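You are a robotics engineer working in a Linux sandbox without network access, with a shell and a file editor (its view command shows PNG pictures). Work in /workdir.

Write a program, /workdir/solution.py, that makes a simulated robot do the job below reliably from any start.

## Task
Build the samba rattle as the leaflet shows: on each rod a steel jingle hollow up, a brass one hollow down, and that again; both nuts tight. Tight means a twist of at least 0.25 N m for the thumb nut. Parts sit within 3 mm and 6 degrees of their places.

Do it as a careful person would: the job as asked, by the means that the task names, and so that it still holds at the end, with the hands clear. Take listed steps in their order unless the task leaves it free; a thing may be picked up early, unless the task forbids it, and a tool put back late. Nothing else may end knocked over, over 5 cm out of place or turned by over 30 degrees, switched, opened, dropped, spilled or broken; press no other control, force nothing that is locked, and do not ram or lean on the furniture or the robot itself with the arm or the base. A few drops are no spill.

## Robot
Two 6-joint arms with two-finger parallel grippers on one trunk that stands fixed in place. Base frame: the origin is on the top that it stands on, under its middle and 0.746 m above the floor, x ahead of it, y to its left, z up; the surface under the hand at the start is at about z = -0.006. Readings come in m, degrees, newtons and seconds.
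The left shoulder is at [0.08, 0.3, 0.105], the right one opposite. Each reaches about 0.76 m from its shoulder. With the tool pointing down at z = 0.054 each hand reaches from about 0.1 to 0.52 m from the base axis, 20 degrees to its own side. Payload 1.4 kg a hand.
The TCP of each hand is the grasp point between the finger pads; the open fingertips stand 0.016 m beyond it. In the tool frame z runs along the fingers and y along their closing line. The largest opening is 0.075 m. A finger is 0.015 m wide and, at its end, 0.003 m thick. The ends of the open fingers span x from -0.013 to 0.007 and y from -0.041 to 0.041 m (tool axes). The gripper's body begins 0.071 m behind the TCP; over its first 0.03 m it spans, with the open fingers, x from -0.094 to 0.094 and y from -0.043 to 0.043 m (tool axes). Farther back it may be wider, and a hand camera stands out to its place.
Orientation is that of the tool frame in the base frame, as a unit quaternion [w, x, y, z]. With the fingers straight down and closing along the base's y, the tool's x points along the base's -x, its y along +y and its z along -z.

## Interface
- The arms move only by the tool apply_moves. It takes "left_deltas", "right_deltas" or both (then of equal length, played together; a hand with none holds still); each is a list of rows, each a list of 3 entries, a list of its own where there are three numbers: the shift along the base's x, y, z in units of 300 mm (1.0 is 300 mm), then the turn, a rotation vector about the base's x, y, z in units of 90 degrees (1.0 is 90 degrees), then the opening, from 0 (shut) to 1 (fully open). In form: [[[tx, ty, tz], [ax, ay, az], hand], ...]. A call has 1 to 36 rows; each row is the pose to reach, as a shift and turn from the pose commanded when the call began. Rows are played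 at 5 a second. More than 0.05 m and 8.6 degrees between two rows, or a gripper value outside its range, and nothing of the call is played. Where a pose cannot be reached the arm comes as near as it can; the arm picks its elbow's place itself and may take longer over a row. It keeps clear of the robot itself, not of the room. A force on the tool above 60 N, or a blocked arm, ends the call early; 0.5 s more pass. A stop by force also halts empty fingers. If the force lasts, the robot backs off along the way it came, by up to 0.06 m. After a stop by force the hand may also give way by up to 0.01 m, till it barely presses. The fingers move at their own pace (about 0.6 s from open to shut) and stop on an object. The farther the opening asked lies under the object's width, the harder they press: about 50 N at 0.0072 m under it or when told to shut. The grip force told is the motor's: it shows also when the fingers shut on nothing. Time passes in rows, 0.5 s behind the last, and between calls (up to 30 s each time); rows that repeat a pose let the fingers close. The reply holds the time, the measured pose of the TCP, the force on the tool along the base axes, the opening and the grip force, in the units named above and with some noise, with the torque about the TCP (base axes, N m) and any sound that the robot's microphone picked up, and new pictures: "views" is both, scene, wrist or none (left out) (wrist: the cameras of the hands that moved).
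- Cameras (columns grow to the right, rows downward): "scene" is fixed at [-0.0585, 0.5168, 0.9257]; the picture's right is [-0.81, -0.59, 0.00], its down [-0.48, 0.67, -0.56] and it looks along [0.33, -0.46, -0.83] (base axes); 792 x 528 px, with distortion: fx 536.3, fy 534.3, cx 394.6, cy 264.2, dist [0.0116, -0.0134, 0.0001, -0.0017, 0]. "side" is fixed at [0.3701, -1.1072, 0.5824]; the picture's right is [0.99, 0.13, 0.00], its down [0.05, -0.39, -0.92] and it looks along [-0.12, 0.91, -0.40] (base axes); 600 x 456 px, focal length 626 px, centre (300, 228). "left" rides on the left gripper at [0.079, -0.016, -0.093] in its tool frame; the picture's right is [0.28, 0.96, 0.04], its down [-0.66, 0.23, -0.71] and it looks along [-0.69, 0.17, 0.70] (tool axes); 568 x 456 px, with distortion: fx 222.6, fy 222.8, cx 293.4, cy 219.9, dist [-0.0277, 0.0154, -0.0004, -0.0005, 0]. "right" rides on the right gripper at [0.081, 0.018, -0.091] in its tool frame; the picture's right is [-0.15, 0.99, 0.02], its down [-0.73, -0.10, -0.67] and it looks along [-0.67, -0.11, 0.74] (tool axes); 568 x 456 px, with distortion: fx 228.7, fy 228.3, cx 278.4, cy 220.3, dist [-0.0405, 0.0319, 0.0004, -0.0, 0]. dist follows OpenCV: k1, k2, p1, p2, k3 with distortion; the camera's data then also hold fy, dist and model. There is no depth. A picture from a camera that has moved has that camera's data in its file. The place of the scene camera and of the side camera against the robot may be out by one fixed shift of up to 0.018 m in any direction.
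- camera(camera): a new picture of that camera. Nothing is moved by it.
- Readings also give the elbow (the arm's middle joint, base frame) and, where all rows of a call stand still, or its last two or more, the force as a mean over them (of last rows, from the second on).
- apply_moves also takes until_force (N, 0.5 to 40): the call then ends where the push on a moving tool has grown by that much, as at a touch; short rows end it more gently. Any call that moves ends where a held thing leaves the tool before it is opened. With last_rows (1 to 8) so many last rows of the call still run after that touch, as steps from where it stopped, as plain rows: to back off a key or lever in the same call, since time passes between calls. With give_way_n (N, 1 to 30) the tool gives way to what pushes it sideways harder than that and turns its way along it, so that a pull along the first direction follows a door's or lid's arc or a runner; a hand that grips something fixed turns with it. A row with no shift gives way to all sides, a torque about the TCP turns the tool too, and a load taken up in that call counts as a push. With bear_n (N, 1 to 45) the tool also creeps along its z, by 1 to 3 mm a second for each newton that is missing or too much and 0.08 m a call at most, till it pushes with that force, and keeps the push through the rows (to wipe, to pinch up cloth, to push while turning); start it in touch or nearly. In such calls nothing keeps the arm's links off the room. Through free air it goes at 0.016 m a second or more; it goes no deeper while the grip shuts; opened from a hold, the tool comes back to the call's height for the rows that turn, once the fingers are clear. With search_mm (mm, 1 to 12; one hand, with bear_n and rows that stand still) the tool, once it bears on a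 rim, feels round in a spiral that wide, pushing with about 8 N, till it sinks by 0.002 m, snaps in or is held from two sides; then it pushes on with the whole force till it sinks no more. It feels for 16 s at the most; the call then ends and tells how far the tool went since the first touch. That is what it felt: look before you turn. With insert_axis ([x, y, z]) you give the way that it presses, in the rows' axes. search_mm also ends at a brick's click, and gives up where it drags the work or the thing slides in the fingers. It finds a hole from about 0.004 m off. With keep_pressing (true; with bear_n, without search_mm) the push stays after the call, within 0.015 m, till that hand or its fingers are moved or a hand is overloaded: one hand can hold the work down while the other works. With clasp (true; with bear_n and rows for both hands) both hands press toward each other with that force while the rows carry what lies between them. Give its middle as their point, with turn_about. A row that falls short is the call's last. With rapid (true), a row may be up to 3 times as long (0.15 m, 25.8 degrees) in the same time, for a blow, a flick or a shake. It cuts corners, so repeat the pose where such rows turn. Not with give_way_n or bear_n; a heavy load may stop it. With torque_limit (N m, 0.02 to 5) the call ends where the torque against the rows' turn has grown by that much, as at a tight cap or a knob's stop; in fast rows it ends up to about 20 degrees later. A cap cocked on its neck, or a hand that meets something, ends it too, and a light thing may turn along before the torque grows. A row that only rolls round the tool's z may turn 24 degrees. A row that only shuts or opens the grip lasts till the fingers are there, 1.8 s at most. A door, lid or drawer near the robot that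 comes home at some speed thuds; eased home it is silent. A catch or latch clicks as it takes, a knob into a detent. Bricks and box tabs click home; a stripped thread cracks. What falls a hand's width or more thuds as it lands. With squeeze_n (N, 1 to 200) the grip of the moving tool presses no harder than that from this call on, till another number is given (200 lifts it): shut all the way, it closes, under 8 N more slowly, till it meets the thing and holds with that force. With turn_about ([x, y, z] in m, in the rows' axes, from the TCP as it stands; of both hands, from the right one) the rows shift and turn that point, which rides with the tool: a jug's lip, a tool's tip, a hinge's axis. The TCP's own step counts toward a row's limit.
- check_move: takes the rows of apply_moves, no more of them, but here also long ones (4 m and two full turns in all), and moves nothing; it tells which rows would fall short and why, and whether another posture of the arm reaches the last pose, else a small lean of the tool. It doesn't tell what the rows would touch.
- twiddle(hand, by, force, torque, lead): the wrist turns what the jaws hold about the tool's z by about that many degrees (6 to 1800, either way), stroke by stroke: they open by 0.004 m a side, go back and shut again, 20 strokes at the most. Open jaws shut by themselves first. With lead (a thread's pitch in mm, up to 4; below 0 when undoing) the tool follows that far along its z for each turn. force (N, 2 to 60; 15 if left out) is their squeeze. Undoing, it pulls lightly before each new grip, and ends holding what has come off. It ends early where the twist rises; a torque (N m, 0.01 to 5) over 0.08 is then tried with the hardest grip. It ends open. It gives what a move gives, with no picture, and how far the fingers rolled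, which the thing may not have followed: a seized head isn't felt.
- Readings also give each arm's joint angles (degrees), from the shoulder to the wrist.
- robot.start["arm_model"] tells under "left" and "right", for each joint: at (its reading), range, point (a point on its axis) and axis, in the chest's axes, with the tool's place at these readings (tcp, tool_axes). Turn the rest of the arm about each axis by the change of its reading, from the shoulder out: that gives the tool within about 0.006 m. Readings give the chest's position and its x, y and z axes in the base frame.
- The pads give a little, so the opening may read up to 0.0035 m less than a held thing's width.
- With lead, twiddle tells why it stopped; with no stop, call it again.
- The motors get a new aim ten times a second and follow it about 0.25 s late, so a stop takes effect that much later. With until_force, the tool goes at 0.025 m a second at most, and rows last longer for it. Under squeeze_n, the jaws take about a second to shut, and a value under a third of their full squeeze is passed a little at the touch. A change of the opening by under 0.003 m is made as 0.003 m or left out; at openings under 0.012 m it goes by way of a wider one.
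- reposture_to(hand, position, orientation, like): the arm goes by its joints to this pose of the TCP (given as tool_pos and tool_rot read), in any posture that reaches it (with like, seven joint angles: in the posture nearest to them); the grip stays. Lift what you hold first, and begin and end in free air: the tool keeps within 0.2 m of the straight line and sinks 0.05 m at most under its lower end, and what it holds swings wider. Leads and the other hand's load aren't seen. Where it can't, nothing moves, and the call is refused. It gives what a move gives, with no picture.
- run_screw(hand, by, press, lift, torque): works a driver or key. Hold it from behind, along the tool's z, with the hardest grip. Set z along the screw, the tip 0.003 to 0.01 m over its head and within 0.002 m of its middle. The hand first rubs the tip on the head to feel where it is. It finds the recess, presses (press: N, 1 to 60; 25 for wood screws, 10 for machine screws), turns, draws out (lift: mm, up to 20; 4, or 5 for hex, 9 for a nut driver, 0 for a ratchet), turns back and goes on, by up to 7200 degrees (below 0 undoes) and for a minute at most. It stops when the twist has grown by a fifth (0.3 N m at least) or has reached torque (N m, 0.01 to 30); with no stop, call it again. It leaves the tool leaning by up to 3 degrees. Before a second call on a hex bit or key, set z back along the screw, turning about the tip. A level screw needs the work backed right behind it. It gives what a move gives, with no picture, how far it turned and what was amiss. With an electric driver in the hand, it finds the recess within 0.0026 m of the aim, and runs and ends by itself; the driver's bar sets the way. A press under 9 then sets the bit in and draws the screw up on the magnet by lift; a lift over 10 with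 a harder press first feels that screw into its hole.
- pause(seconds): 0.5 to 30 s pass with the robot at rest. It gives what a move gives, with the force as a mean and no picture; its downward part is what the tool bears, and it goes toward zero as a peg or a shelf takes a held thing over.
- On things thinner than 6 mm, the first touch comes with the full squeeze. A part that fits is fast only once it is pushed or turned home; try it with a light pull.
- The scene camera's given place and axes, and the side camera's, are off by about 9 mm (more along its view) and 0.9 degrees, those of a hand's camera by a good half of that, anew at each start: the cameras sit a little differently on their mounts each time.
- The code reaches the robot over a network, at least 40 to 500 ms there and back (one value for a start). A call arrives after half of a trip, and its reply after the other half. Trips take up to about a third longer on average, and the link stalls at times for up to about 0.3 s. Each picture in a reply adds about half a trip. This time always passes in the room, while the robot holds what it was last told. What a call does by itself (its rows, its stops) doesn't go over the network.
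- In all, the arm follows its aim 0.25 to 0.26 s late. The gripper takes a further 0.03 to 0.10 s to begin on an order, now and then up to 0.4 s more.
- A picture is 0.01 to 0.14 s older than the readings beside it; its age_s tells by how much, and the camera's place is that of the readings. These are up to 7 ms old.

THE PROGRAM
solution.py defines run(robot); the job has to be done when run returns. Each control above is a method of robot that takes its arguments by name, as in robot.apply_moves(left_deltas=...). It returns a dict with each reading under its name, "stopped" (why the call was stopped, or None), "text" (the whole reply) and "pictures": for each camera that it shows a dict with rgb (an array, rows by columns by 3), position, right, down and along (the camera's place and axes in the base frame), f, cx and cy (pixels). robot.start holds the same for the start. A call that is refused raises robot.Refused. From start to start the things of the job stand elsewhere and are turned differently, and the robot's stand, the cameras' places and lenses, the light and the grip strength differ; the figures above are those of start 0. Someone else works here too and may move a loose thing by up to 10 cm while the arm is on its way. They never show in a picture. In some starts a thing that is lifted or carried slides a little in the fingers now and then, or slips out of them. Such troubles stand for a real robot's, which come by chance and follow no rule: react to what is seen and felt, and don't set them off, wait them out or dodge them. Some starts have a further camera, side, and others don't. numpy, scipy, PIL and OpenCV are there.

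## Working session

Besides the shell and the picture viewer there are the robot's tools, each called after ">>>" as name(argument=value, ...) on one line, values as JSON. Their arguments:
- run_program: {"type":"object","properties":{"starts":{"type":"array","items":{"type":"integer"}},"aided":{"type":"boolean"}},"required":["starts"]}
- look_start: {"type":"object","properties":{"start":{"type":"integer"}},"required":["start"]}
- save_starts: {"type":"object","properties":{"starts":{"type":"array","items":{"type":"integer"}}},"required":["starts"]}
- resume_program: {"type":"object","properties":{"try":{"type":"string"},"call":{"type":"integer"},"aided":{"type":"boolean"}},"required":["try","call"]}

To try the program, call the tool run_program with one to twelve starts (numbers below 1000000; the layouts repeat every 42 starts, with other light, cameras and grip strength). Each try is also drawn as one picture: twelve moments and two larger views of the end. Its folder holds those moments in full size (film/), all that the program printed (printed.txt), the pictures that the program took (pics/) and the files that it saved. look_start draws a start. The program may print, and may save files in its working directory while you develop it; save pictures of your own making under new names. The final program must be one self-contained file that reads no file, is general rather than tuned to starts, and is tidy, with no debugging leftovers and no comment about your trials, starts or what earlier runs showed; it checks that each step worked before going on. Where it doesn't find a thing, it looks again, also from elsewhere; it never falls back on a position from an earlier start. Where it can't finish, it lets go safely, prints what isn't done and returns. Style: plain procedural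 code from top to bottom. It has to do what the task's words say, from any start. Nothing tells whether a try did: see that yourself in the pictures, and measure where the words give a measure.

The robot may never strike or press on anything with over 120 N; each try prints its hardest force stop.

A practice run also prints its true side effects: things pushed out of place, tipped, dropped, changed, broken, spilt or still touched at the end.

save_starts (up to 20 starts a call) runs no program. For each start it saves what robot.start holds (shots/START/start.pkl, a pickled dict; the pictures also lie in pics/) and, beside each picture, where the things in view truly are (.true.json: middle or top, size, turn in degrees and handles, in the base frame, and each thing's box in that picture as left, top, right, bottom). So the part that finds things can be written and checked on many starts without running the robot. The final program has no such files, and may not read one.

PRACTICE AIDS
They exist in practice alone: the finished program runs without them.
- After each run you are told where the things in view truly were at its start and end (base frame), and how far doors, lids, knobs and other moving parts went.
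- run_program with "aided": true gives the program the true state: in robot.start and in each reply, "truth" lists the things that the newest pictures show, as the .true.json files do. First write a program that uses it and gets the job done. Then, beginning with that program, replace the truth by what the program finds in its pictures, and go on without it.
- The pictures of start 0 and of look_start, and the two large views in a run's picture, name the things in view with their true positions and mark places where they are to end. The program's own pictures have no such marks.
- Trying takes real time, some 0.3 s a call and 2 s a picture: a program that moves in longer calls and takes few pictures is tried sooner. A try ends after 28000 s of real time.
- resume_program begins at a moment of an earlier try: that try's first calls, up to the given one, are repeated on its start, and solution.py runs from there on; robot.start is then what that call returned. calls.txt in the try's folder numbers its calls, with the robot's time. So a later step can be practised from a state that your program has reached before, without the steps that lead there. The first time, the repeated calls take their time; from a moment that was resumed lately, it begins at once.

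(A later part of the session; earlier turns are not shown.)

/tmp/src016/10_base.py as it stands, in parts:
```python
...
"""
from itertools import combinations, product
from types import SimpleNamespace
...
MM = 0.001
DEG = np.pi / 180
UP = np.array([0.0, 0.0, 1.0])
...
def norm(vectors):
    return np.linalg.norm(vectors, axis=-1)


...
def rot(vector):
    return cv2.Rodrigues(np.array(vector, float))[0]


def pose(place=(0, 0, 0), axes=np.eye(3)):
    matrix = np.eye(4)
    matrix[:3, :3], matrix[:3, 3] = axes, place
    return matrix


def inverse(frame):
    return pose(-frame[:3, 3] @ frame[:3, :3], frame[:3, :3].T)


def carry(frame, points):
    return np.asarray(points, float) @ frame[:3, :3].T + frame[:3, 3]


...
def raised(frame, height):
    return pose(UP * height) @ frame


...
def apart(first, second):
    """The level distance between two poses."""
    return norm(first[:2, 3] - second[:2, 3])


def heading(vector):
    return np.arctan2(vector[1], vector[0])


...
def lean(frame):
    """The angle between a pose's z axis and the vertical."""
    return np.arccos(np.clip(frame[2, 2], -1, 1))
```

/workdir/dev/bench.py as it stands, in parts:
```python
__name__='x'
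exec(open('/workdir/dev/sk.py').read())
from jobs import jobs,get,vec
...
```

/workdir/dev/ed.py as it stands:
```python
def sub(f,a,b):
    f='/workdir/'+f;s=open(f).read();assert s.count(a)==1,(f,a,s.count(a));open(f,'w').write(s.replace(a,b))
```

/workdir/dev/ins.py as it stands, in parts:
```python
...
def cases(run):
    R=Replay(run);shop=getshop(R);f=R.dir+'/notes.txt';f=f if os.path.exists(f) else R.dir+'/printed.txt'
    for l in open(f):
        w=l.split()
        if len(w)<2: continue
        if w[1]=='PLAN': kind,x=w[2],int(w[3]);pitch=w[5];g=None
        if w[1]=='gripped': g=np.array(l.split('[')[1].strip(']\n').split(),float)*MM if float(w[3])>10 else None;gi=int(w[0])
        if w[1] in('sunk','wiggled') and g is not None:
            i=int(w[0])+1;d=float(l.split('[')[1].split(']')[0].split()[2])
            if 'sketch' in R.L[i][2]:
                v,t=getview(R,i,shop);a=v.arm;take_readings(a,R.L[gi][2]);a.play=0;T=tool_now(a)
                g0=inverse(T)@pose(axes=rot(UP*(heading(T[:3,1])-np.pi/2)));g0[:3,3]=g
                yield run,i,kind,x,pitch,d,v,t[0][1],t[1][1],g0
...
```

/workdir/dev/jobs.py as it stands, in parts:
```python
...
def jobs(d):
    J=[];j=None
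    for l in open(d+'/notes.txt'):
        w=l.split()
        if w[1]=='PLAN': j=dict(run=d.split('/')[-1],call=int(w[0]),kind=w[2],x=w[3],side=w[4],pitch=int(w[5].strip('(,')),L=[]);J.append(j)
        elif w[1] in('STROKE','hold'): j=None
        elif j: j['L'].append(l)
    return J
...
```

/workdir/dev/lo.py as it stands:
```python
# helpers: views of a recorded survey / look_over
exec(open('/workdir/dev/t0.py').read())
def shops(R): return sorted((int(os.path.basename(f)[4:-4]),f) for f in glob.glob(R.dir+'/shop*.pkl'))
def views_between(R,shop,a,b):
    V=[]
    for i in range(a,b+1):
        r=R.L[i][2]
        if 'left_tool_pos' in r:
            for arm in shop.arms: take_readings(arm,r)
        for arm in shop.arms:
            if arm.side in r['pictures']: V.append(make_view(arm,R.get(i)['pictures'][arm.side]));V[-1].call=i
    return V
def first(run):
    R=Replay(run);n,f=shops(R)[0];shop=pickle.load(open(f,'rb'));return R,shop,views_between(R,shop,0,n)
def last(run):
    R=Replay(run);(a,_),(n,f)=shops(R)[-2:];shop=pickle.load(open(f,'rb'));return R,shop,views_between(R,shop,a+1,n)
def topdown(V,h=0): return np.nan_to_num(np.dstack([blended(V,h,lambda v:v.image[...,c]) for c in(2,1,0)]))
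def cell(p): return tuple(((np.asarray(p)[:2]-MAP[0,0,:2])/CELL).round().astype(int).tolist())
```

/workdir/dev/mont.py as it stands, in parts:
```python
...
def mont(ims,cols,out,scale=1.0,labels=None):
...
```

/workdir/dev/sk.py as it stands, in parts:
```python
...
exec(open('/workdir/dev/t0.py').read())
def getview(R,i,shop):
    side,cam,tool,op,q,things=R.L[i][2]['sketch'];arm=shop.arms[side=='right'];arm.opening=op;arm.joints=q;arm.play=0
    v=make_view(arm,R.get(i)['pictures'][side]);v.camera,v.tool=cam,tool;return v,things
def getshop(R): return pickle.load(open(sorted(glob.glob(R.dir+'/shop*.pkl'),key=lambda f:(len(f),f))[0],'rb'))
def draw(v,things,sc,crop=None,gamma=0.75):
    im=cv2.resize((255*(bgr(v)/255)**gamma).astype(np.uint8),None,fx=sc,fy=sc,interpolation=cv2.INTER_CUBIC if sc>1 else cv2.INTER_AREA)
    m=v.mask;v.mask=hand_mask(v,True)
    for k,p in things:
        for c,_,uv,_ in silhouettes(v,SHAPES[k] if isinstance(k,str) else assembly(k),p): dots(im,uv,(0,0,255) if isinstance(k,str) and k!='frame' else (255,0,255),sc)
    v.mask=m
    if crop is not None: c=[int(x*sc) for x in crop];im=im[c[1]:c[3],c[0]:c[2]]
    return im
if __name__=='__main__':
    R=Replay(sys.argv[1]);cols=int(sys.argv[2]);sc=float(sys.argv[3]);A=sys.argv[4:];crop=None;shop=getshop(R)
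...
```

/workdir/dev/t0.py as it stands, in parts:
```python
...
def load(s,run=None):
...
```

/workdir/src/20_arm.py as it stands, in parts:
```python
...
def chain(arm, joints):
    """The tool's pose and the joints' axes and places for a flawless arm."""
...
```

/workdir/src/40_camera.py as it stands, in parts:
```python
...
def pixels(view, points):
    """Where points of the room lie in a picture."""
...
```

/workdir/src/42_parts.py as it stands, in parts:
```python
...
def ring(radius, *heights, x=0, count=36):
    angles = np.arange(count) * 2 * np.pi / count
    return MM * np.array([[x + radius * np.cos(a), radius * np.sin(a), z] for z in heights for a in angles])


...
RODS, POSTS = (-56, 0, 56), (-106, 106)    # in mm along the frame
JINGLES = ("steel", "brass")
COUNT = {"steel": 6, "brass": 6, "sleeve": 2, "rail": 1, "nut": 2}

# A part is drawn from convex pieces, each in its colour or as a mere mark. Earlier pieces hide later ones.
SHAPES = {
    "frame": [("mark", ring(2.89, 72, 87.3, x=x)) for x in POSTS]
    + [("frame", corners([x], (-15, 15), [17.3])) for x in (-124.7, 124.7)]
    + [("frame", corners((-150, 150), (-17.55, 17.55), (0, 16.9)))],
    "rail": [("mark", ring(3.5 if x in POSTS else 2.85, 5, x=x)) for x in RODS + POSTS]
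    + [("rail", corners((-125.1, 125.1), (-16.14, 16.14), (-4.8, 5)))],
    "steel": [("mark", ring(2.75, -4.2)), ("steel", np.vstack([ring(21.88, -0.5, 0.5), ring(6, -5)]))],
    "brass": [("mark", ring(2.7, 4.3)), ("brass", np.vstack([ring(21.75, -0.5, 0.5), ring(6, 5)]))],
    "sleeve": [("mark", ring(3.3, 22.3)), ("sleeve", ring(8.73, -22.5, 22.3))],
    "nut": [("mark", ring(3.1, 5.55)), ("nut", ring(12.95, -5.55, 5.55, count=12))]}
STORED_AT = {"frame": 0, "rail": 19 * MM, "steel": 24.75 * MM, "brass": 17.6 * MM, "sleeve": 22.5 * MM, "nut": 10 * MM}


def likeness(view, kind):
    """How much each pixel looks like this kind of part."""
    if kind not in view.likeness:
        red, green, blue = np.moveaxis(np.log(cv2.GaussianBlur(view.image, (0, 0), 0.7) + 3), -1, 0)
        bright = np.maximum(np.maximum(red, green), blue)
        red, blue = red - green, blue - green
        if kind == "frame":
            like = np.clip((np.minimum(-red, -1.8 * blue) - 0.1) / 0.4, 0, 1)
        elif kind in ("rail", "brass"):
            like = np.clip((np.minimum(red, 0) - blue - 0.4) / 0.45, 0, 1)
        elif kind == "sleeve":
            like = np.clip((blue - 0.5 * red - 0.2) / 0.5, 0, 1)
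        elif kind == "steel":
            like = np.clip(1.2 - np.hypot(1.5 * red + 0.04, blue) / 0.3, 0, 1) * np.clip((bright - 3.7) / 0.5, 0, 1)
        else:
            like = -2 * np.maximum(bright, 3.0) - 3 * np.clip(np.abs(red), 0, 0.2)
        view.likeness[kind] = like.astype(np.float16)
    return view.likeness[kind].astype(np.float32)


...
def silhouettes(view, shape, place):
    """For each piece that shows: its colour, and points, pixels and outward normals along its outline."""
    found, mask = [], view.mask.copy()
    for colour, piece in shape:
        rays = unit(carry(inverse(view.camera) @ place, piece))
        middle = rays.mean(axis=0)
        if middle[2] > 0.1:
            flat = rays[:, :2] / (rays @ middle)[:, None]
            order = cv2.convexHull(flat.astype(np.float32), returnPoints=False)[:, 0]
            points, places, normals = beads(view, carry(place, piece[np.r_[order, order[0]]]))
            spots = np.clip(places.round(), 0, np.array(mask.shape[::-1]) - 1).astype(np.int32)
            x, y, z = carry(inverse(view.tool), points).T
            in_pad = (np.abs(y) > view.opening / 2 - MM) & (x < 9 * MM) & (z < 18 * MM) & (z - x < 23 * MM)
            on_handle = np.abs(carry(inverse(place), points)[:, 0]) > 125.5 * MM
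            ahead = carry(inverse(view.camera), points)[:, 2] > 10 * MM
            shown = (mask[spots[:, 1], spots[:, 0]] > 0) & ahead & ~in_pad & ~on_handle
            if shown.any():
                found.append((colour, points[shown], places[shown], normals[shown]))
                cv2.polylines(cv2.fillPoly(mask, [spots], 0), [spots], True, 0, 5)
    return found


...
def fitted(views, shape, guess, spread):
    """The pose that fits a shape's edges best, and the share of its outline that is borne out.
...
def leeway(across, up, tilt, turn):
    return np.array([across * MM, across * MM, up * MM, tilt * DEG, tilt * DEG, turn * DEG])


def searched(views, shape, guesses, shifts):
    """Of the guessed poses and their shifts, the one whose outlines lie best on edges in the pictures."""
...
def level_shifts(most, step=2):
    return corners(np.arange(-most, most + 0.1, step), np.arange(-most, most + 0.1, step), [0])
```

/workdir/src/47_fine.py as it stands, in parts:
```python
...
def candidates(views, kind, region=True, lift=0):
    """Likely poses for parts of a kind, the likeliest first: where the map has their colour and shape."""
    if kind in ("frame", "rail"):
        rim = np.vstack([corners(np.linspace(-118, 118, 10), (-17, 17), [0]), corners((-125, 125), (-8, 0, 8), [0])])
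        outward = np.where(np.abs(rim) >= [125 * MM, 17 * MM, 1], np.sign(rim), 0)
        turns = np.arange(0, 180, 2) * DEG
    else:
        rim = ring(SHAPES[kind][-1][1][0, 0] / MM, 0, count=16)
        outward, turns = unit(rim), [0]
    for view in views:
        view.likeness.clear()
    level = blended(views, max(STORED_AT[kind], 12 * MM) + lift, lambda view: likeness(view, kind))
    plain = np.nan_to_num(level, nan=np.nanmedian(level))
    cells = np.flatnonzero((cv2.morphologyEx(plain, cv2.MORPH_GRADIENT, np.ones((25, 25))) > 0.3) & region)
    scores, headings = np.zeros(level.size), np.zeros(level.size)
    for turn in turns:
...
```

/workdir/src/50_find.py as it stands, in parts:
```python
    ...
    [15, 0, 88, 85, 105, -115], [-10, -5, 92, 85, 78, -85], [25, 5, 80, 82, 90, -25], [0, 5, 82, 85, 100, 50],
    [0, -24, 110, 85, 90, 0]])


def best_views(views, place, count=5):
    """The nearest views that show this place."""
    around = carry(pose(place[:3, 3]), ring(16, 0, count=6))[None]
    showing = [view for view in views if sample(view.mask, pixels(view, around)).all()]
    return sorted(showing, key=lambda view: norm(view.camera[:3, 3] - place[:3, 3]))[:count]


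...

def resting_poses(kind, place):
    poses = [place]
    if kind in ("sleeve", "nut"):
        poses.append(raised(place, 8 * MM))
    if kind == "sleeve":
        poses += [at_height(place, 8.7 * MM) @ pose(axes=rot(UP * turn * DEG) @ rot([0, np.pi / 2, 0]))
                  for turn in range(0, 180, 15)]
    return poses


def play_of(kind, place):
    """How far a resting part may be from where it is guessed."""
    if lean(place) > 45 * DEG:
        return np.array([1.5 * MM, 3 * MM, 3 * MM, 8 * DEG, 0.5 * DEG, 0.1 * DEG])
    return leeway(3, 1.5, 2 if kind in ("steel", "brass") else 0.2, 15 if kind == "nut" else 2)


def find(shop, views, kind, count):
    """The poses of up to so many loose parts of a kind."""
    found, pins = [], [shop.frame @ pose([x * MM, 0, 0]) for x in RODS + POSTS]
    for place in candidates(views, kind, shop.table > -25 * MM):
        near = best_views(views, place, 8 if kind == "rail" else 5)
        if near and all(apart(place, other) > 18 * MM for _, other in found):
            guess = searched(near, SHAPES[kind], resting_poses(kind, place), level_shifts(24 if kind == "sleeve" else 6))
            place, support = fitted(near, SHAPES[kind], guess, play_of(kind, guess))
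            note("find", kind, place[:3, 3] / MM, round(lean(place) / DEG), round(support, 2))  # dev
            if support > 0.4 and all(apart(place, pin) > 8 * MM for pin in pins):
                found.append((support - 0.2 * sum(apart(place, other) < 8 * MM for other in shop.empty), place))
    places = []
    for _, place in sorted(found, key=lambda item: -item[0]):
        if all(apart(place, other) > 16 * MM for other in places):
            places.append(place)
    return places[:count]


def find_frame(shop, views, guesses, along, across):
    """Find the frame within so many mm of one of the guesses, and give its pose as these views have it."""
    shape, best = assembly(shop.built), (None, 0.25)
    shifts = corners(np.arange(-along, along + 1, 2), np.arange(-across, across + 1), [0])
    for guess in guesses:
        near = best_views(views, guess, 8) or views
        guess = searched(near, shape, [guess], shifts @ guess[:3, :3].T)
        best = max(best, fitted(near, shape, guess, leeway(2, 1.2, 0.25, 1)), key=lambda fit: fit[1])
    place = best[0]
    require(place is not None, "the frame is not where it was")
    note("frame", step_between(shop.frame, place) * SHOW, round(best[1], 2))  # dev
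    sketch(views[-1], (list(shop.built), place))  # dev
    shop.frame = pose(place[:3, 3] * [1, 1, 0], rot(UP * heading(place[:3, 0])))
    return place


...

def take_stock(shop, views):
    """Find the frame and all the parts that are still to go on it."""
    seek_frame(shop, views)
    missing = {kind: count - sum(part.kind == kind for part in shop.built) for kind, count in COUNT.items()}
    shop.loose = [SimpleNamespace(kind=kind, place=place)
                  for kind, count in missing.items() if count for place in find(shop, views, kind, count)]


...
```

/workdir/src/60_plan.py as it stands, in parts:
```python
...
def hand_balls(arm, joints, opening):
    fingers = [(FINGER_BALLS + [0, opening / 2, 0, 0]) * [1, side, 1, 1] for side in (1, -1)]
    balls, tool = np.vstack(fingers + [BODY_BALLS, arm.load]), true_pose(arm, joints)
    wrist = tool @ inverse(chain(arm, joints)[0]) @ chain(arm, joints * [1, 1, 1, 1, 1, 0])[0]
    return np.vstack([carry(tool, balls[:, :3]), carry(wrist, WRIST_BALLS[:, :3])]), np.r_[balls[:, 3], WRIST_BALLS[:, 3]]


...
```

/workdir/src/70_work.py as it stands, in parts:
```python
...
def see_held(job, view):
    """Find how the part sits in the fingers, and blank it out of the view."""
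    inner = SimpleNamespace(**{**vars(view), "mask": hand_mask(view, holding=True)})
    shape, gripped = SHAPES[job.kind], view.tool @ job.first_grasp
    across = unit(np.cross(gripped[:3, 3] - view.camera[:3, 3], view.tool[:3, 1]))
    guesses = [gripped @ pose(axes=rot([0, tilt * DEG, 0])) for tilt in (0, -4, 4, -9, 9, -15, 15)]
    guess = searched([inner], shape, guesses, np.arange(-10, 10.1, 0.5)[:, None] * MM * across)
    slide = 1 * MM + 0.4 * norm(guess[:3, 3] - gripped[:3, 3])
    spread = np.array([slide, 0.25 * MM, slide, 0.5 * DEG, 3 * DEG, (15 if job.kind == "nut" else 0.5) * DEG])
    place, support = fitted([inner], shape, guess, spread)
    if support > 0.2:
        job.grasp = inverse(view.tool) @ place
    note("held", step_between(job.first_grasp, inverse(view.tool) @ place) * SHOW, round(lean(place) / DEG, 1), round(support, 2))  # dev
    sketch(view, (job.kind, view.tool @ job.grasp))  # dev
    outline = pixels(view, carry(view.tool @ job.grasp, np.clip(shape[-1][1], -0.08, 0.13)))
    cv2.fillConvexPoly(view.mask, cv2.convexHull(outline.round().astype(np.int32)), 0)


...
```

>>> run_program(starts=[31,32,34,35,36,38,39,40])

```text
start 31: the program ran to its end; ended at 124 s after 119 calls; force stops 0; side effects: none; picture: runs/021_start31/film.png
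truly, at the start (base frame, m): rattle frame middle [0.346, 0.093, 0.039], turned -98.0 degrees; steel jingle middle [0.292, 0.482, 0.017], turned 92.0 degrees; steel jingle middle [0.369, 0.468, 0.017], turned -81.0 degrees; steel jingle middle [0.446, 0.455, 0.017], turned 78.0 degrees; steel jingle middle [0.278, 0.403, 0.017], turned -96.0 degrees; steel jingle middle [0.354, 0.39, 0.017], turned 50.0 degrees; steel jingle middle [0.433, 0.376, 0.017], turned -94.0 degrees; brass jingle middle [0.332, -0.211, 0.016], turned 69.0 degrees; brass jingle middle [0.41, -0.217, 0.016], turned 80.0 degrees; brass jingle middle [0.489, -0.223, 0.016], turned -89.0 degrees; brass jingle middle [0.326, -0.292, 0.016], turned 106.0 degrees; brass jingle middle [0.405, -0.296, 0.016], turned -67.0 degrees; brass jingle middle [0.483, -0.303, 0.016], turned 97.0 degrees; top rail middle [0.249, 0.16, 0.014], turned 82.0 degrees; spacer sleeve middle [0.445, 0.165, 0.025], turned 161.0 degrees; spacer sleeve middle [0.242, -0.112, 0.017], turned 165.0 degrees
truly, at the end (base frame, m): rattle frame middle [0.346, 0.093, 0.039], turned -98.0 degrees; steel jingle middle [0.292, 0.482, 0.017], turned 92.0 degrees; steel jingle middle [0.369, 0.468, 0.017], turned -81.0 degrees; steel jingle middle [0.446, 0.455, 0.017], turned 78.0 degrees; steel jingle middle [0.278, 0.403, 0.017], turned -96.0 degrees; steel jingle middle [0.354, 0.39, 0.017], turned 50.0 degrees; steel jingle middle [0.433, 0.376, 0.017], turned -94.0 degrees; brass jingle middle [0.332, -0.211, 0.016], turned 69.0 degrees; brass jingle middle [0.41, -0.217, 0.016], turned 80.0 degrees; brass jingle middle [0.489, -0.223, 0.016], turned -89.0 degrees; brass jingle middle [0.326, -0.292, 0.016], turned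 106.0 degrees; brass jingle middle [0.405, -0.296, 0.016], turned -67.0 degrees; brass jingle middle [0.483, -0.303, 0.016], turned 97.0 degrees; top rail middle [0.249, 0.16, 0.014], turned 82.0 degrees; spacer sleeve middle [0.445, 0.165, 0.025], turned 161.0 degrees; spacer sleeve middle [0.242, -0.112, 0.017], turned 165.0 degrees
cpu 20

start 32: the program ran to its end; ended at 100 s after 119 calls; force stops 0; side effects: none; picture: runs/021_start32/film.png
truly, at the start (base frame, m): rattle frame middle [0.301, 0.09, 0.04], turned -89.0 degrees; steel jingle middle [0.247, 0.402, 0.018], turned -64.0 degrees; steel jingle middle [0.307, 0.452, 0.018], turned -68.0 degrees; steel jingle middle [0.368, 0.5, 0.018], turned -28.0 degrees; steel jingle middle [0.297, 0.34, 0.018], turned 131.0 degrees; steel jingle middle [0.358, 0.39, 0.018], turned -59.0 degrees; steel jingle middle [0.419, 0.438, 0.018], turned -40.0 degrees; brass jingle middle [0.264, -0.164, 0.016], turned 90.0 degrees; brass jingle middle [0.34, -0.178, 0.016], turned 73.0 degrees; brass jingle middle [0.417, -0.193, 0.016], turned -99.0 degrees; brass jingle middle [0.249, -0.242, 0.016], turned 95.0 degrees; brass jingle middle [0.325, -0.257, 0.016], turned -86.0 degrees; brass jingle middle [0.402, -0.272, 0.016], turned -116.0 degrees; top rail middle [0.177, 0.141, 0.014], turned 92.0 degrees; spacer sleeve middle [0.24, 0.24, 0.018], turned 12.0 degrees; spacer sleeve middle [0.319, -0.409, 0.018], turned -79.0 degrees
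truly, at the end (base frame, m): rattle frame middle [0.301, 0.09, 0.04], turned -89.0 degrees; steel jingle middle [0.247, 0.402, 0.018], turned -64.0 degrees; steel jingle middle [0.307, 0.452, 0.018], turned -68.0 degrees; steel jingle middle [0.368, 0.5, 0.018], turned -28.0 degrees; steel jingle middle [0.297, 0.34, 0.018], turned 131.0 degrees; steel jingle middle [0.358, 0.39, 0.018], turned -59.0 degrees; steel jingle middle [0.419, 0.438, 0.018], turned -40.0 degrees; brass jingle middle [0.264, -0.164, 0.016], turned 90.0 degrees; brass jingle middle [0.34, -0.178, 0.016], turned 73.0 degrees; brass jingle middle [0.417, -0.193, 0.016], turned -99.0 degrees; brass jingle middle [0.249, -0.242, 0.016], turned 95.0 degrees; brass jingle middle [0.325, -0.257, 0.016], turned -86.0 degrees; brass jingle middle [0.402, -0.272, 0.016], turned -116.0 degrees; top rail middle [0.177, 0.141, 0.014], turned 92.0 degrees; spacer sleeve middle [0.24, 0.24, 0.018], turned 12.0 degrees; spacer sleeve middle [0.319, -0.409, 0.018], turned -79.0 degrees
cpu 20

start 34: the program ran to its end; ended at 106 s after 119 calls; force stops 0; side effects: none; picture: runs/021_start34/film.png
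truly, at the start (base frame, m): rattle frame middle [0.299, 0.19, 0.037], turned -84.0 degrees; steel jingle middle [0.124, 0.51, 0.015], turned 130.0 degrees; steel jingle middle [0.192, 0.55, 0.015], turned 129.0 degrees; steel jingle middle [0.26, 0.589, 0.015], turned -30.0 degrees; steel jingle middle [0.163, 0.442, 0.015], turned -61.0 degrees; steel jingle middle [0.232, 0.48, 0.015], turned -66.0 degrees; steel jingle middle [0.299, 0.518, 0.015], turned -65.0 degrees; brass jingle middle [0.176, -0.04, 0.013], turned -121.0 degrees; brass jingle middle [0.252, -0.058, 0.013], turned 59.0 degrees; brass jingle middle [0.328, -0.078, 0.013], turned 79.0 degrees; brass jingle middle [0.158, -0.119, 0.013], turned -111.0 degrees; brass jingle middle [0.232, -0.137, 0.013], turned 62.0 degrees; brass jingle middle [0.307, -0.155, 0.013], turned -88.0 degrees; top rail middle [0.188, 0.155, 0.011], turned -97.0 degrees; spacer sleeve middle [0.348, 0.22, 0.015], turned 139.0 degrees; spacer sleeve middle [0.452, 0.131, 0.015], turned 111.0 degrees
truly, at the end (base frame, m): rattle frame middle [0.299, 0.19, 0.037], turned -84.0 degrees; steel jingle middle [0.124, 0.51, 0.015], turned 130.0 degrees; steel jingle middle [0.192, 0.55, 0.015], turned 129.0 degrees; steel jingle middle [0.26, 0.589, 0.015], turned -30.0 degrees; steel jingle middle [0.163, 0.442, 0.015], turned -61.0 degrees; steel jingle middle [0.232, 0.48, 0.015], turned -66.0 degrees; steel jingle middle [0.299, 0.518, 0.015], turned -65.0 degrees; brass jingle middle [0.176, -0.04, 0.013], turned -121.0 degrees; brass jingle middle [0.252, -0.058, 0.013], turned 59.0 degrees; brass jingle middle [0.328, -0.078, 0.013], turned 79.0 degrees; brass jingle middle [0.158, -0.119, 0.013], turned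 -111.0 degrees; brass jingle middle [0.232, -0.137, 0.013], turned 62.0 degrees; brass jingle middle [0.307, -0.155, 0.013], turned -88.0 degrees; top rail middle [0.188, 0.155, 0.011], turned -97.0 degrees; spacer sleeve middle [0.348, 0.22, 0.015], turned 139.0 degrees; spacer sleeve middle [0.452, 0.131, 0.015], turned 111.0 degrees
cpu 21

start 35: the program ran to its end; ended at 110 s after 119 calls; force stops 0; side effects: none; picture: runs/021_start35/film.png
truly, at the start (base frame, m): rattle frame middle [0.342, 0.025, 0.042], turned -101.0 degrees; steel jingle middle [0.252, 0.377, 0.02], turned 98.0 degrees; steel jingle middle [0.329, 0.37, 0.02], turned -78.0 degrees; steel jingle middle [0.407, 0.362, 0.02], turned -91.0 degrees; steel jingle middle [0.244, 0.297, 0.02], turned 104.0 degrees; steel jingle middle [0.322, 0.291, 0.02], turned -81.0 degrees; steel jingle middle [0.399, 0.283, 0.02], turned 98.0 degrees; brass jingle middle [0.216, -0.263, 0.019], turned 112.0 degrees; brass jingle middle [0.293, -0.243, 0.019], turned -73.0 degrees; brass jingle middle [0.368, -0.225, 0.019], turned 91.0 degrees; brass jingle middle [0.236, -0.339, 0.019], turned 134.0 degrees; brass jingle middle [0.312, -0.322, 0.019], turned 122.0 degrees; brass jingle middle [0.388, -0.303, 0.019], turned -88.0 degrees; top rail middle [0.25, 0.035, 0.017], turned 87.0 degrees; spacer sleeve middle [0.375, -0.143, 0.028], turned 91.0 degrees; spacer sleeve middle [0.144, -0.079, 0.02], turned -98.0 degrees
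truly, at the end (base frame, m): rattle frame middle [0.342, 0.025, 0.042], turned -101.0 degrees; steel jingle middle [0.252, 0.377, 0.02], turned 98.0 degrees; steel jingle middle [0.329, 0.37, 0.02], turned -78.0 degrees; steel jingle middle [0.407, 0.362, 0.02], turned -91.0 degrees; steel jingle middle [0.244, 0.297, 0.02], turned 104.0 degrees; steel jingle middle [0.322, 0.291, 0.02], turned -81.0 degrees; steel jingle middle [0.399, 0.283, 0.02], turned 98.0 degrees; brass jingle middle [0.216, -0.263, 0.019], turned 112.0 degrees; brass jingle middle [0.293, -0.243, 0.019], turned -73.0 degrees; brass jingle middle [0.368, -0.225, 0.019], turned 91.0 degrees; brass jingle middle [0.236, -0.339, 0.019], turned 134.0 degrees; brass jingle middle [0.312, -0.322, 0.019], turned 122.0 degrees; brass jingle middle [0.388, -0.303, 0.019], turned -88.0 degrees; top rail middle [0.25, 0.035, 0.017], turned 87.0 degrees; spacer sleeve middle [0.375, -0.143, 0.028], turned 91.0 degrees; spacer sleeve middle [0.144, -0.079, 0.02], turned -98.0 degrees
cpu 20

start 36: the program ran to its end; ended at 129 s after 119 calls; force stops 0; side effects: none; picture: runs/021_start36/film.png
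truly, at the start (base frame, m): rattle frame middle [0.344, -0.02, 0.044], turned -94.0 degrees; steel jingle middle [0.282, 0.316, 0.022], turned 78.0 degrees; steel jingle middle [0.359, 0.322, 0.022], turned -92.0 degrees; steel jingle middle [0.438, 0.329, 0.022], turned 108.0 degrees; steel jingle middle [0.289, 0.235, 0.022], turned -95.0 degrees; steel jingle middle [0.366, 0.242, 0.022], turned 78.0 degrees; steel jingle middle [0.444, 0.249, 0.022], turned -89.0 degrees; brass jingle middle [0.178, -0.307, 0.021], turned 83.0 degrees; brass jingle middle [0.255, -0.307, 0.021], turned -100.0 degrees; brass jingle middle [0.333, -0.31, 0.021], turned 73.0 degrees; brass jingle middle [0.176, -0.386, 0.021], turned 76.0 degrees; brass jingle middle [0.254, -0.388, 0.021], turned 99.0 degrees; brass jingle middle [0.332, -0.389, 0.021], turned 76.0 degrees; top rail middle [0.264, 0.002, 0.019], turned 104.0 degrees; spacer sleeve middle [0.408, 0.408, 0.022], turned -141.0 degrees; spacer sleeve middle [0.41, 0.13, 0.022], turned 117.0 degrees
truly, at the end (base frame, m): rattle frame middle [0.344, -0.02, 0.044], turned -94.0 degrees; steel jingle middle [0.282, 0.316, 0.022], turned 78.0 degrees; steel jingle middle [0.359, 0.322, 0.022], turned -92.0 degrees; steel jingle middle [0.438, 0.329, 0.022], turned 108.0 degrees; steel jingle middle [0.289, 0.235, 0.022], turned -95.0 degrees; steel jingle middle [0.366, 0.242, 0.022], turned 78.0 degrees; steel jingle middle [0.444, 0.249, 0.022], turned -89.0 degrees; brass jingle middle [0.178, -0.307, 0.021], turned 83.0 degrees; brass jingle middle [0.255, -0.307, 0.021], turned -100.0 degrees; brass jingle middle [0.333, -0.31, 0.021], turned 73.0 degrees; brass jingle middle [0.176, -0.386, 0.021], turned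 76.0 degrees; brass jingle middle [0.254, -0.388, 0.021], turned 99.0 degrees; brass jingle middle [0.332, -0.389, 0.021], turned 76.0 degrees; top rail middle [0.264, 0.002, 0.019], turned 104.0 degrees; spacer sleeve middle [0.408, 0.408, 0.022], turned -141.0 degrees; spacer sleeve middle [0.41, 0.13, 0.022], turned 117.0 degrees
cpu 21

start 38: the program ran to its end; ended at 132 s after 119 calls; force stops 0; side effects: none; picture: runs/021_start38/film.png
truly, at the start (base frame, m): rattle frame middle [0.383, 0.049, 0.039], turned -97.0 degrees; steel jingle middle [0.27, 0.419, 0.017], turned -106.0 degrees; steel jingle middle [0.347, 0.418, 0.017], turned -101.0 degrees; steel jingle middle [0.425, 0.416, 0.017], turned -88.0 degrees; steel jingle middle [0.269, 0.339, 0.017], turned 94.0 degrees; steel jingle middle [0.346, 0.337, 0.017], turned 88.0 degrees; steel jingle middle [0.424, 0.337, 0.017], turned 102.0 degrees; brass jingle middle [0.262, -0.236, 0.016], turned 86.0 degrees; brass jingle middle [0.339, -0.224, 0.016], turned -96.0 degrees; brass jingle middle [0.417, -0.213, 0.016], turned 116.0 degrees; brass jingle middle [0.275, -0.315, 0.016], turned -87.0 degrees; brass jingle middle [0.351, -0.303, 0.016], turned 83.0 degrees; brass jingle middle [0.429, -0.292, 0.016], turned 100.0 degrees; top rail middle [0.285, 0.102, 0.014], turned 93.0 degrees; spacer sleeve middle [0.612, 0.339, 0.017], turned -26.0 degrees; spacer sleeve middle [0.517, 0.087, 0.017], turned -76.0 degrees
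truly, at the end (base frame, m): rattle frame middle [0.383, 0.049, 0.039], turned -97.0 degrees; steel jingle middle [0.27, 0.419, 0.017], turned -106.0 degrees; steel jingle middle [0.347, 0.418, 0.017], turned -101.0 degrees; steel jingle middle [0.425, 0.416, 0.017], turned -88.0 degrees; steel jingle middle [0.269, 0.339, 0.017], turned 94.0 degrees; steel jingle middle [0.346, 0.337, 0.017], turned 88.0 degrees; steel jingle middle [0.424, 0.337, 0.017], turned 102.0 degrees; brass jingle middle [0.262, -0.236, 0.016], turned 86.0 degrees; brass jingle middle [0.339, -0.224, 0.016], turned -96.0 degrees; brass jingle middle [0.417, -0.213, 0.016], turned 116.0 degrees; brass jingle middle [0.275, -0.315, 0.016], turned -87.0 degrees; brass jingle middle [0.351, -0.303, 0.016], turned 83.0 degrees; brass jingle middle [0.429, -0.292, 0.016], turned 100.0 degrees; top rail middle [0.285, 0.102, 0.014], turned 93.0 degrees; spacer sleeve middle [0.612, 0.339, 0.017], turned -26.0 degrees; spacer sleeve middle [0.517, 0.087, 0.017], turned -76.0 degrees
cpu 21

start 39: the program ran to its end; ended at 125 s after 119 calls; force stops 0; side effects: none; picture: runs/021_start39/film.png
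truly, at the start (base frame, m): rattle frame middle [0.345, 0.031, 0.037], turned -88.0 degrees; steel jingle middle [0.334, 0.381, 0.015], turned 98.0 degrees; steel jingle middle [0.412, 0.392, 0.015], turned -77.0 degrees; steel jingle middle [0.489, 0.4, 0.015], turned 104.0 degrees; steel jingle middle [0.344, 0.302, 0.015], turned 103.0 degrees; steel jingle middle [0.422, 0.312, 0.015], turned 108.0 degrees; steel jingle middle [0.499, 0.321, 0.015], turned 116.0 degrees; brass jingle middle [0.333, -0.243, 0.013], turned 62.0 degrees; brass jingle middle [0.408, -0.262, 0.013], turned 64.0 degrees; brass jingle middle [0.484, -0.284, 0.013], turned -91.0 degrees; brass jingle middle [0.312, -0.319, 0.013], turned 68.0 degrees; brass jingle middle [0.387, -0.339, 0.013], turned -106.0 degrees; brass jingle middle [0.463, -0.36, 0.013], turned 85.0 degrees; top rail middle [0.245, -0.048, 0.012], turned 86.0 degrees; spacer sleeve middle [0.486, 0.184, 0.015], turned -38.0 degrees; spacer sleeve middle [0.086, -0.118, 0.015], turned 147.0 degrees
truly, at the end (base frame, m): rattle frame middle [0.345, 0.031, 0.037], turned -88.0 degrees; steel jingle middle [0.334, 0.381, 0.015], turned 98.0 degrees; steel jingle middle [0.412, 0.392, 0.015], turned -77.0 degrees; steel jingle middle [0.489, 0.4, 0.015], turned 104.0 degrees; steel jingle middle [0.344, 0.302, 0.015], turned 103.0 degrees; steel jingle middle [0.422, 0.312, 0.015], turned 108.0 degrees; steel jingle middle [0.499, 0.321, 0.015], turned 116.0 degrees; brass jingle middle [0.333, -0.243, 0.013], turned 62.0 degrees; brass jingle middle [0.408, -0.262, 0.013], turned 64.0 degrees; brass jingle middle [0.484, -0.284, 0.013], turned -91.0 degrees; brass jingle middle [0.312, -0.319, 0.013],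 turned 68.0 degrees; brass jingle middle [0.387, -0.339, 0.013], turned -106.0 degrees; brass jingle middle [0.463, -0.36, 0.013], turned 85.0 degrees; top rail middle [0.245, -0.048, 0.012], turned 86.0 degrees; spacer sleeve middle [0.486, 0.184, 0.015], turned -38.0 degrees; spacer sleeve middle [0.086, -0.118, 0.015], turned 147.0 degrees
cpu 21

start 40: the program ran to its end; ended at 143 s after 119 calls; force stops 0; side effects: none; picture: runs/021_start40/film.png
truly, at the start (base frame, m): rattle frame middle [0.329, 0.097, 0.037], turned -88.0 degrees; steel jingle middle [0.235, 0.499, 0.015], turned 94.0 degrees; steel jingle middle [0.311, 0.484, 0.015], turned -101.0 degrees; steel jingle middle [0.389, 0.472, 0.015], turned -80.0 degrees; steel jingle middle [0.222, 0.421, 0.015], turned -115.0 degrees; steel jingle middle [0.298, 0.407, 0.015], turned 87.0 degrees; steel jingle middle [0.374, 0.392, 0.015], turned -127.0 degrees; brass jingle middle [0.217, -0.198, 0.014], turned -86.0 degrees; brass jingle middle [0.294, -0.207, 0.014], turned 87.0 degrees; brass jingle middle [0.373, -0.218, 0.014], turned -109.0 degrees; brass jingle middle [0.207, -0.277, 0.014], turned -103.0 degrees; brass jingle middle [0.286, -0.287, 0.014], turned 78.0 degrees; brass jingle middle [0.363, -0.297, 0.014], turned 76.0 degrees; top rail middle [0.264, 0.114, 0.012], turned 94.0 degrees; spacer sleeve middle [0.388, 0.025, 0.015], turned -128.0 degrees; spacer sleeve middle [0.18, 0.15, 0.015], turned 107.0 degrees
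truly, at the end (base frame, m): rattle frame middle [0.329, 0.097, 0.037], turned -88.0 degrees; steel jingle middle [0.235, 0.499, 0.015], turned 94.0 degrees; steel jingle middle [0.311, 0.484, 0.015], turned -101.0 degrees; steel jingle middle [0.389, 0.472, 0.015], turned -80.0 degrees; steel jingle middle [0.222, 0.421, 0.015], turned -115.0 degrees; steel jingle middle [0.298, 0.407, 0.015], turned 87.0 degrees; steel jingle middle [0.374, 0.392, 0.015], turned -127.0 degrees; brass jingle middle [0.217, -0.198, 0.014], turned -86.0 degrees; brass jingle middle [0.294, -0.207, 0.014], turned 87.0 degrees; brass jingle middle [0.373, -0.218, 0.014], turned -109.0 degrees; brass jingle middle [0.207, -0.277, 0.014], turned -103.0 degrees; brass jingle middle [0.286, -0.287, 0.014], turned 78.0 degrees; brass jingle middle [0.363, -0.297, 0.014], turned 76.0 degrees; top rail middle [0.264, 0.114, 0.012], turned 94.0 degrees; spacer sleeve middle [0.388, 0.025, 0.015], turned -128.0 degrees; spacer sleeve middle [0.18, 0.15, 0.015], turned 107.0 degrees
cpu 20
```

```bash
cd /workdir && cat > /tmp/t.py <<'E'
exec(open('/workdir/dev/lo.py').read())
import re,collections
D=[];why=collections.Counter()
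for f in glob.glob('runs/02[01]_*/self.pkl'):
    for side,path,text in pickle.load(open(f,'rb')):
        rows=[(int(a),b) for a,b in re.findall(r"row (\d+): ([^;)]*)",text)]
        why.update(b for a,b in rows[:1])
        D.append((side,path,rows,text))
print(len(D),why);print([d[3] for d in D if d[2]][0][:500])
pickle.dump(D,open('dev/cache/self.pkl','wb'))
for d in sorted(glob.glob('runs/02[01]_*')+glob.glob('runs/01[56]_*'),key=lambda d:int(d.split('start')[1])):
    f=d+'/notes.txt' if os.path.exists(d+'/notes.txt') else d+'/printed.txt'
    L=[l.replace('[',' ').replace(']',' ').split() for l in open(f) if ' find nut' in l]
    L=sorted([l for l in L if l[0]==L[0][0]],key=lambda l:-float(l[-1]))[:3]
    r=lambda l:min(np.hypot(float(l[3])-60,float(l[4])-y) for y in(300,-300))
    if float(L[1][-1])<0.78 or min(map(r,L[:2]))<170 or max(map(r,L[:2]))>520: print(d[9:],[(round(float(l[3])),round(float(l[4])),round(float(l[5])),l[-1]) for l in L])
E
python3 /tmp/t.py
```

```text
1020 Counter({"the arm would meet the robot's body": 818, "the arm can't take that pose from this posture": 3, 'joint 6 at its end (1 is at the shoulder': 3, 'joint 3 at its end (1 is at the shoulder': 1})
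left hand would fall short: row 28, 29, 30, 31, 32, 33, 34, 35, 36 (row 28: the arm would meet the robot's body; short by 0.009 m and 1.0 degrees; no clear posture reaches the last pose from here)
start1 [(213, 233, 11, '0.93'), (445, 247, 10, '0.88'), (20, -593, 19, '0.37')]
start3 [(388, -226, 10, '0.95'), (147, -209, 10, '0.94'), (31, -708, 18, '0.47')]
start4 [(597, -247, 9, '0.93'), (462, 270, 10, '0.89'), (430, 138, 17, '0.4')]
start4 [(598, -248, 9, '0.91'), (463, 269, 10, '0.89'), (10, 53, 10, '0.31')]
start7 [(165, 228, 10, '0.87'), (125, 82, 9, '0.81'), (93, 296, 10, '0.42')]
start10 [(434, -296, 9, '0.92'), (154, -176, 10, '0.88'), (42, 31, 10, '0.38')]
start11 [(144, -158, 11, '0.87'), (528, -256, 9, '0.85'), (439, 145, 12, '0.41')]
start14 [(143, 154, 10, '0.91'), (405, -33, 10, '0.87'), (100, -290, 8, '0.46')]
start16 [(151, 172, 10, '0.96'), (365, -172, 9, '0.91'), (6, 437, 18, '0.42')]
start23 [(112, 210, 10, '0.82'), (496, 255, 10, '0.81'), (85, 301, 9, '0.38')]
start28 [(417, 71, 11, '0.88'), (330, 116, 10, '0.75'), (95, 288, 10, '0.4')]
start30 [(249, 376, 10, '0.95'), (342, -23, 9, '0.45'), (533, 535, 18, '0.41')]
start34 [(565, -69, 10, '0.91'), (371, 7, 10, '0.89'), (38, -479, 8, '0.42')]
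start36 [(151, 158, 10, '0.89'), (171, -96, 10, '0.88'), (722, -679, 10, '0.47')]
start40 [(565, -116, 11, '0.94'), (152, -60, 10, '0.84'), (555, 238, 19, '0.47')]
```

```bash
cd /workdir && cat > /tmp/t.py <<'E'
exec(open('/workdir/dev/lo.py').read())
D=pickle.load(open('dev/cache/self.pkl','rb'));shop=pickle.load(open('runs/020_start11/shop55.pkl','rb'))
for a in shop.arms: a.errors=np.zeros(18)
print(shop.arms[0].points)
def gaps(arm,q):
    c,r=hand_balls(arm,q,75*MM);P=chain(arm,q)[2]
    seg=lambda a,b:(norm(c[:,None]-np.linspace(a,b,14)).min(1)-r)
    up=seg(P[1],P[2]);ba=seg(P[0]*[1,1,0],P[0]*[1,1,0]+UP*0.105)
    return up.min()/MM,ba.min()/MM,up.argmin(),ba.argmin()
X=[];OK=[]
for side,path,rows,text in D:
    arm=shop.arms[side=='right']
    if rows and 'body' in rows[0][1]:
        i=rows[0][0]-1;X.append([*gaps(arm,path[i]),*(path[i][1:]/DEG),chain(arm,path[i])[0][2,3]/MM,arm.mirror])
    else: i=rows[0][0]-1 if rows else 36
    OK+=[[*gaps(arm,q)[:2],chain(arm,q)[0][2,3]/MM] for q in path[6:i:2]]
X=np.array(X);OK=np.array(OK);X=X[X[:,9]>0];OK=OK[OK[:,2]>0]
g=X[:,:2].min(1);print(len(X),np.percentile(g,[1,10,50,90,97,100]));print(np.percentile(OK[:,:2].min(1),[0,1,5,10,30,50]))
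print('upper',np.percentile(X[X[:,0]<X[:,1]-10,0],[1,10,50,90,100]),'base',np.percentile(X[X[:,1]<X[:,0],1],[1,10,50,90,100]))
print(X[np.argsort(-g)[:8]].round())
E
python3 /tmp/t.py
```

```text
[[0.06 0.3  0.06]
 [0.08 0.3  0.11]
 [0.19 0.3  0.34]
 [0.45 0.3  0.35]
 [0.48 0.3  0.28]
 [0.44 0.3  0.24]]
379 [ 6.62 17.49 41.01 55.1  60.82 72.45]
[  9.64  36.4   58.08  74.04 125.55 174.53]
upper [ 7.36 16.02 40.3  50.42 62.42] base [-1.49 23.02 41.01 58.01 63.75]
[[  72.   73.   24.   23.   30.  138.   70.  118.  -45.   21.    1.]
 [  71.   73.   38.   29.   -8.  160.   47.  141.  -58.   45.   -1.]
 [  67.   72.   38.   26.  -15.  162.   45.  148.  -84.   65.    1.]
 [  66.   66.   37.   12.   -7.  158.   53.  136.  -54.   45.   -1.]
 [  64.   68.   29.   29.   12.  152.   59.  141. -100.   33.   -1.]
 [  64.   64.   38.   34.  -23.  165.   39.  129.  -45.   10.    1.]
 [  64.   70.   29.   29.  -11.  158.   52.   43.  111.   40.    1.]
 [  63.   65.   38.   37.  -17.  172.   25.  142.  -44.    7.   -1.]]
```

```bash
cd /workdir && cp -r src /tmp/src021 && python3 - <<'E'
exec(open('dev/ed.py').read())
f='src/42_parts.py'
sub(f,'''# A part is drawn from convex pieces, each in its colour or as a mere mark. Earlier pieces hide later ones.''','''# A part is drawn from convex pieces, from the top down, each in its colour or as a mere mark.''')
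sub(f,'''ring(6, -5)]))],''','''ring(6, -5)])),
              ("mark", ring(2.75, -4.5))],''')
sub(f,'''ring(6, 5)]))],''','''ring(6, 5)])),
              ("mark", ring(2.7, 4.2))],''')
sub(f,'''ring(8.73, -22.5, 22.3))],''','''ring(8.73, -22.5, 22.3)), ("mark", ring(3.3, -22.5))],''')
sub(f,'''count=12))]}
''','''count=12)), ("brass", ring(6.5, -10, -5.55)),
            ("mark", ring(3.1, -10))]}
BODIES = {kind: dict(shape)[kind] for kind, shape in SHAPES.items()}
''')
sub(f,'''    for colour, piece in shape:
        rays''','''    for colour, piece in shape[::1 if (inverse(place) @ view.camera)[2, 3] > 0 else -1]:
        rays''')
sub(f,'''def likeness(''','''def underside(kind, place):
    """The height of a part's lowest point."""
    return min(carry(place, piece)[:, 2].min() for _, piece in SHAPES[kind])


def likeness(''')
f='src/47_fine.py'
sub(f,'SHAPES[kind][-1][1][0, 0]','BODIES[kind][0, 0]')
sub('src/70_work.py','np.clip(shape[-1][1], -0.08, 0.13)','np.clip(BODIES[job.kind], -0.08, 0.13)')
sub('src/10_base.py','''def inverse(''','''def tilted(place, bearing, angle):
    """The pose at a place whose z axis leans by this angle toward the bearing."""
    return pose(place, rot(UP * bearing) @ rot([0, angle, 0]))


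def inverse(''')
s=open('src/50_find.py').read()
a=s.index('def resting_poses');b=s.index('def find_frame')
s=s[:a]+'''def resting_poses(kind, place):
    """The ways in which a part can lie at a place: on the table, on a board or, if flat, in its store."""
    turns = [(heading(place[:3, 0]), tilt) for tilt in LEANS[kind] if tilt % 180 == 0]
    poses = [tilted(place[:3, 3], turn, tilt * DEG) for turn, tilt in turns]
    turns += [(turn * DEG, tilt) for tilt in LEANS[kind] if tilt % 180
              for turn in range(0, 180 if kind == "sleeve" else 360, 15 if tilt == 90 else 40)]
    lying = [tilted(place[:3, 3], turn, tilt * DEG) for turn, tilt in turns]
    return poses[:1] + [raised(way, floor * MM - underside(kind, way)) for way in lying for floor in (0, 8)]


def play_of(kind, place):
    """How far a resting part may be from where it is guessed."""
    turn = 15 if kind == "nut" else 2
    if kind in JINGLES:
        return leeway(3, 1.5, 2 if np.sin(lean(place)) < 0.1 else 8, turn)
    if np.sin(lean(place)) > 0.7:
        return np.array([1.5 * MM, 3 * MM, 3 * MM, 8 * DEG, 0.5 * DEG, turn * DEG])
    return leeway(3, 1.5, 0.2, turn)


def both_ways(kind, place):
    """A jingle's outline is the same either way up; only its hole tells them apart."""
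    return [place, place @ pose(axes=rot([np.pi, 0, 0]))] if kind in JINGLES else [place]


def settle(views, kind, place):
    """How a part lies near a place, and how well the views bear that out."""
    fits = []
    for guesses, most in ([place], 6), (resting_poses(kind, place), 12):
        guess = searched(views, SHAPES[kind], guesses, level_shifts(24 if kind == "sleeve" else most))
        fits.append(fitted(views, SHAPES[kind], guess, play_of(kind, guess)))
        if fits[0][1] > 0.75:
            return fits[0]
    place, support = max(fits, key=lambda fit: fit[1] + 0.05 * (fit is fits[0]))
    return searched(views, SHAPES[kind], both_ways(kind, place), level_shifts(0)), support


def find(shop, views, kind, count):
    """The poses of up to so many loose parts of a kind."""
    found, pins = [], [shop.frame @ pose([x * MM, 0, 0]) for x in RODS + POSTS]
    for lift in (0, -14 * MM)[:1 if kind == "nut" else 2]:
        for place in candidates(views, kind, shop.table > -25 * MM, lift):
            near, sure = best_views(views, place, 8 if kind == "rail" else 5), [fit[0] for fit in found if fit[1] > 0.6]
            if near and len(sure) < count and all(apart(place, other) > 18 * MM for other in sure):
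                place, support = settle(near, kind, place)
                note("find", kind, place[:3, 3] / MM, round(lean(place) / DEG), round(support, 2))  # dev
                doubts = [apart(place, other) < 12 * MM for other in shop.empty + [part.place for part in shop.loose]]
                if support > 0.4 and all(apart(place, pin) > 8 * MM for pin in pins):
                    found.append((place, support - 0.2 * sum(doubts)))
    places = []
    for place, _ in sorted(found, key=lambda fit: -fit[1]):
        if all(apart(place, other) > 16 * MM for other in places):
            places.append(place)
    return places[:count]


'''+s[b:]
s=s.replace('''    poses = [tilted(place[:3, 3], turn, tilt * DEG) for turn, tilt in turns]
    turns +=''','''    turns +=''').replace('poses[:1] + [raised','[place] + [raised')
s=s.replace('''    [0, -24, 110, 85, 90, 0]])
''','''    [0, -24, 110, 85, 90, 0]])
LEANS = {"steel": (0, 180, 20, 45), "brass": (0, 180, 20, 45), "sleeve": (0, 90), "rail": [0], "nut": (0, 90, 180)}
''')
s=s.replace('''    missing = {kind: count - sum(part.kind == kind for part in shop.built) for kind, count in COUNT.items()}
    shop.loose = [SimpleNamespace(kind=kind, place=place)
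                  for kind, count in missing.items() if count for place in find(shop, views, kind, count)]
''','''    shop.loose = []
    for kind, count in missing(shop).items():
        shop.loose += [SimpleNamespace(kind=kind, place=place) for place in find(shop, views, kind, count)]
''').replace('''def take_stock(''','''def missing(shop):
    """How many parts of each kind are still to go on the frame."""
    return Counter(COUNT) - Counter(part.kind for part in shop.built)


def take_stock(''')
open('src/50_find.py','w').write(s)
sub('src/10_base.py','from itertools','from collections import Counter\nfrom itertools')
E
cat > /tmp/t.py <<'E'
exec(open('/workdir/dev/lo.py').read())
src=open('/workdir/dev/sk.py').read();exec(src[src.index('def draw'):src.index('if __name__')])
ims=[];names=[]
for s in sys.argv[2:]:
    R,shop,V=last(f'018_start{s}');log=[]
    def note(*a): log.append(a)
    def sketch(*a): pass
    t=time.process_time();take_stock(shop,V);print(s,'cpu',round(time.process_time()-t),len(log),Counter(p.kind for p in shop.loose))
    pickle.dump(shop,open(f'/workdir/dev/cache/drop{s}.pkl','wb'))
    for p in shop.loose:
        sup=[l[-1] for l in log if l[0]=='find' and norm(l[2]*MM-p.place[:3,3])<1e-6][0]
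        if lean(p.place)>5*DEG or abs(p.place[2,3]-STORED_AT[p.kind])>3*MM or sup<0.6:
            v=best_views(V,p.place)[0];u=pixels(v,p.place[:3,3]).clip(30,[538,426]).astype(int)
            ims.append(draw(v,[(p.kind,p.place)],3,[u[0]-30,u[1]-30,u[0]+30,u[1]+30]));names.append(f'{s} z{p.place[2,3]/MM:.0f} l{lean(p.place)/DEG:.0f} {sup}')
pickle.dump((ims,names),open(sys.argv[1],'wb'))
E
cat > /tmp/m.py <<'E'
import sys,pickle;sys.path.insert(0,'/workdir/dev')
from mont import mont
A=[pickle.load(open(f,'rb')) for f in('/tmp/1.pkl','/tmp/2.pkl')]
mont(A[0][0]+A[1][0],9,'/tmp/a.png',1,A[0][1]+A[1][1])
E
export OMP_NUM_THREADS=1 OPENBLAS_NUM_THREADS=1; python3 /tmp/t.py /tmp/1.pkl 13 22 & python3 /tmp/t.py /tmp/2.pkl 29 72; wait; python3 /tmp/m.py
```

```text
Traceback (most recent call last):
  File "/tmp/t.py", line 8, in <module>
    t=time.process_time();take_stock(shop,V);print(s,'cpu',round(time.process_time()-t),len(log),Counter(p.kind for p in shop.loose))
                          ~~~~~~~~~~^^^^^^^^
  File "<string>", line 858, in take_stock
  File "<string>", line 848, in seek_frame
  File "<string>", line 834, in find_frame
NameError: name 'SHOW' is not defined
Traceback (most recent call last):
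  File "/tmp/t.py", line 8, in <module>
    t=time.process_time();take_stock(shop,V);print(s,'cpu',round(time.process_time()-t),len(log),Counter(p.kind for p in shop.loose))
                          ~~~~~~~~~~^^^^^^^^
  File "<string>", line 858, in take_stock
  File "<string>", line 848, in seek_frame
  File "<string>", line 834, in find_frame
NameError: name 'SHOW' is not defined
Traceback (most recent call last):
  File "/tmp/m.py", line 3, in <module>
    A=[pickle.load(open(f,'rb')) for f in('/tmp/1.pkl','/tmp/2.pkl')]
                   ~~~~^^^^^^^^
FileNotFoundError: [Errno 2] No such file or directory: '/tmp/1.pkl'
```

View /tmp/a.png

```text
The path /tmp/a.png does not exist. Please provide a valid path.
```

```bash
cd /workdir && cat >> dev/lo.py <<'E'
SHOW=np.repeat([1e3,1/DEG],3)
def sketch(*a): pass
_s=open('/workdir/dev/sk.py').read();exec(_s[_s.index('def getview'):_s.index('if __name__')])
cv2.setNumThreads(1)
E
cp /tmp/t.py dev/drops.py; cp /tmp/m.py dev/drops_m.py
export OMP_NUM_THREADS=1 OPENBLAS_NUM_THREADS=1; python3 dev/drops.py /tmp/1.pkl 13 22 & python3 dev/drops.py /tmp/2.pkl 29 72; wait; python3 dev/drops_m.py
```

```text
29 cpu 15 27 Counter({'steel': 6, 'brass': 6, 'sleeve': 2, 'nut': 2, 'rail': 1})
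72 cpu 14 25 Counter({'steel': 6, 'brass': 6, 'sleeve': 2, 'nut': 2, 'rail': 1})
13 cpu 17 40 Counter({'brass': 6, 'steel': 5, 'sleeve': 2, 'nut': 2, 'rail': 1})
22 cpu 21 41 Counter({'steel': 6, 'brass': 6, 'sleeve': 2, 'rail': 1, 'nut': 1})
```

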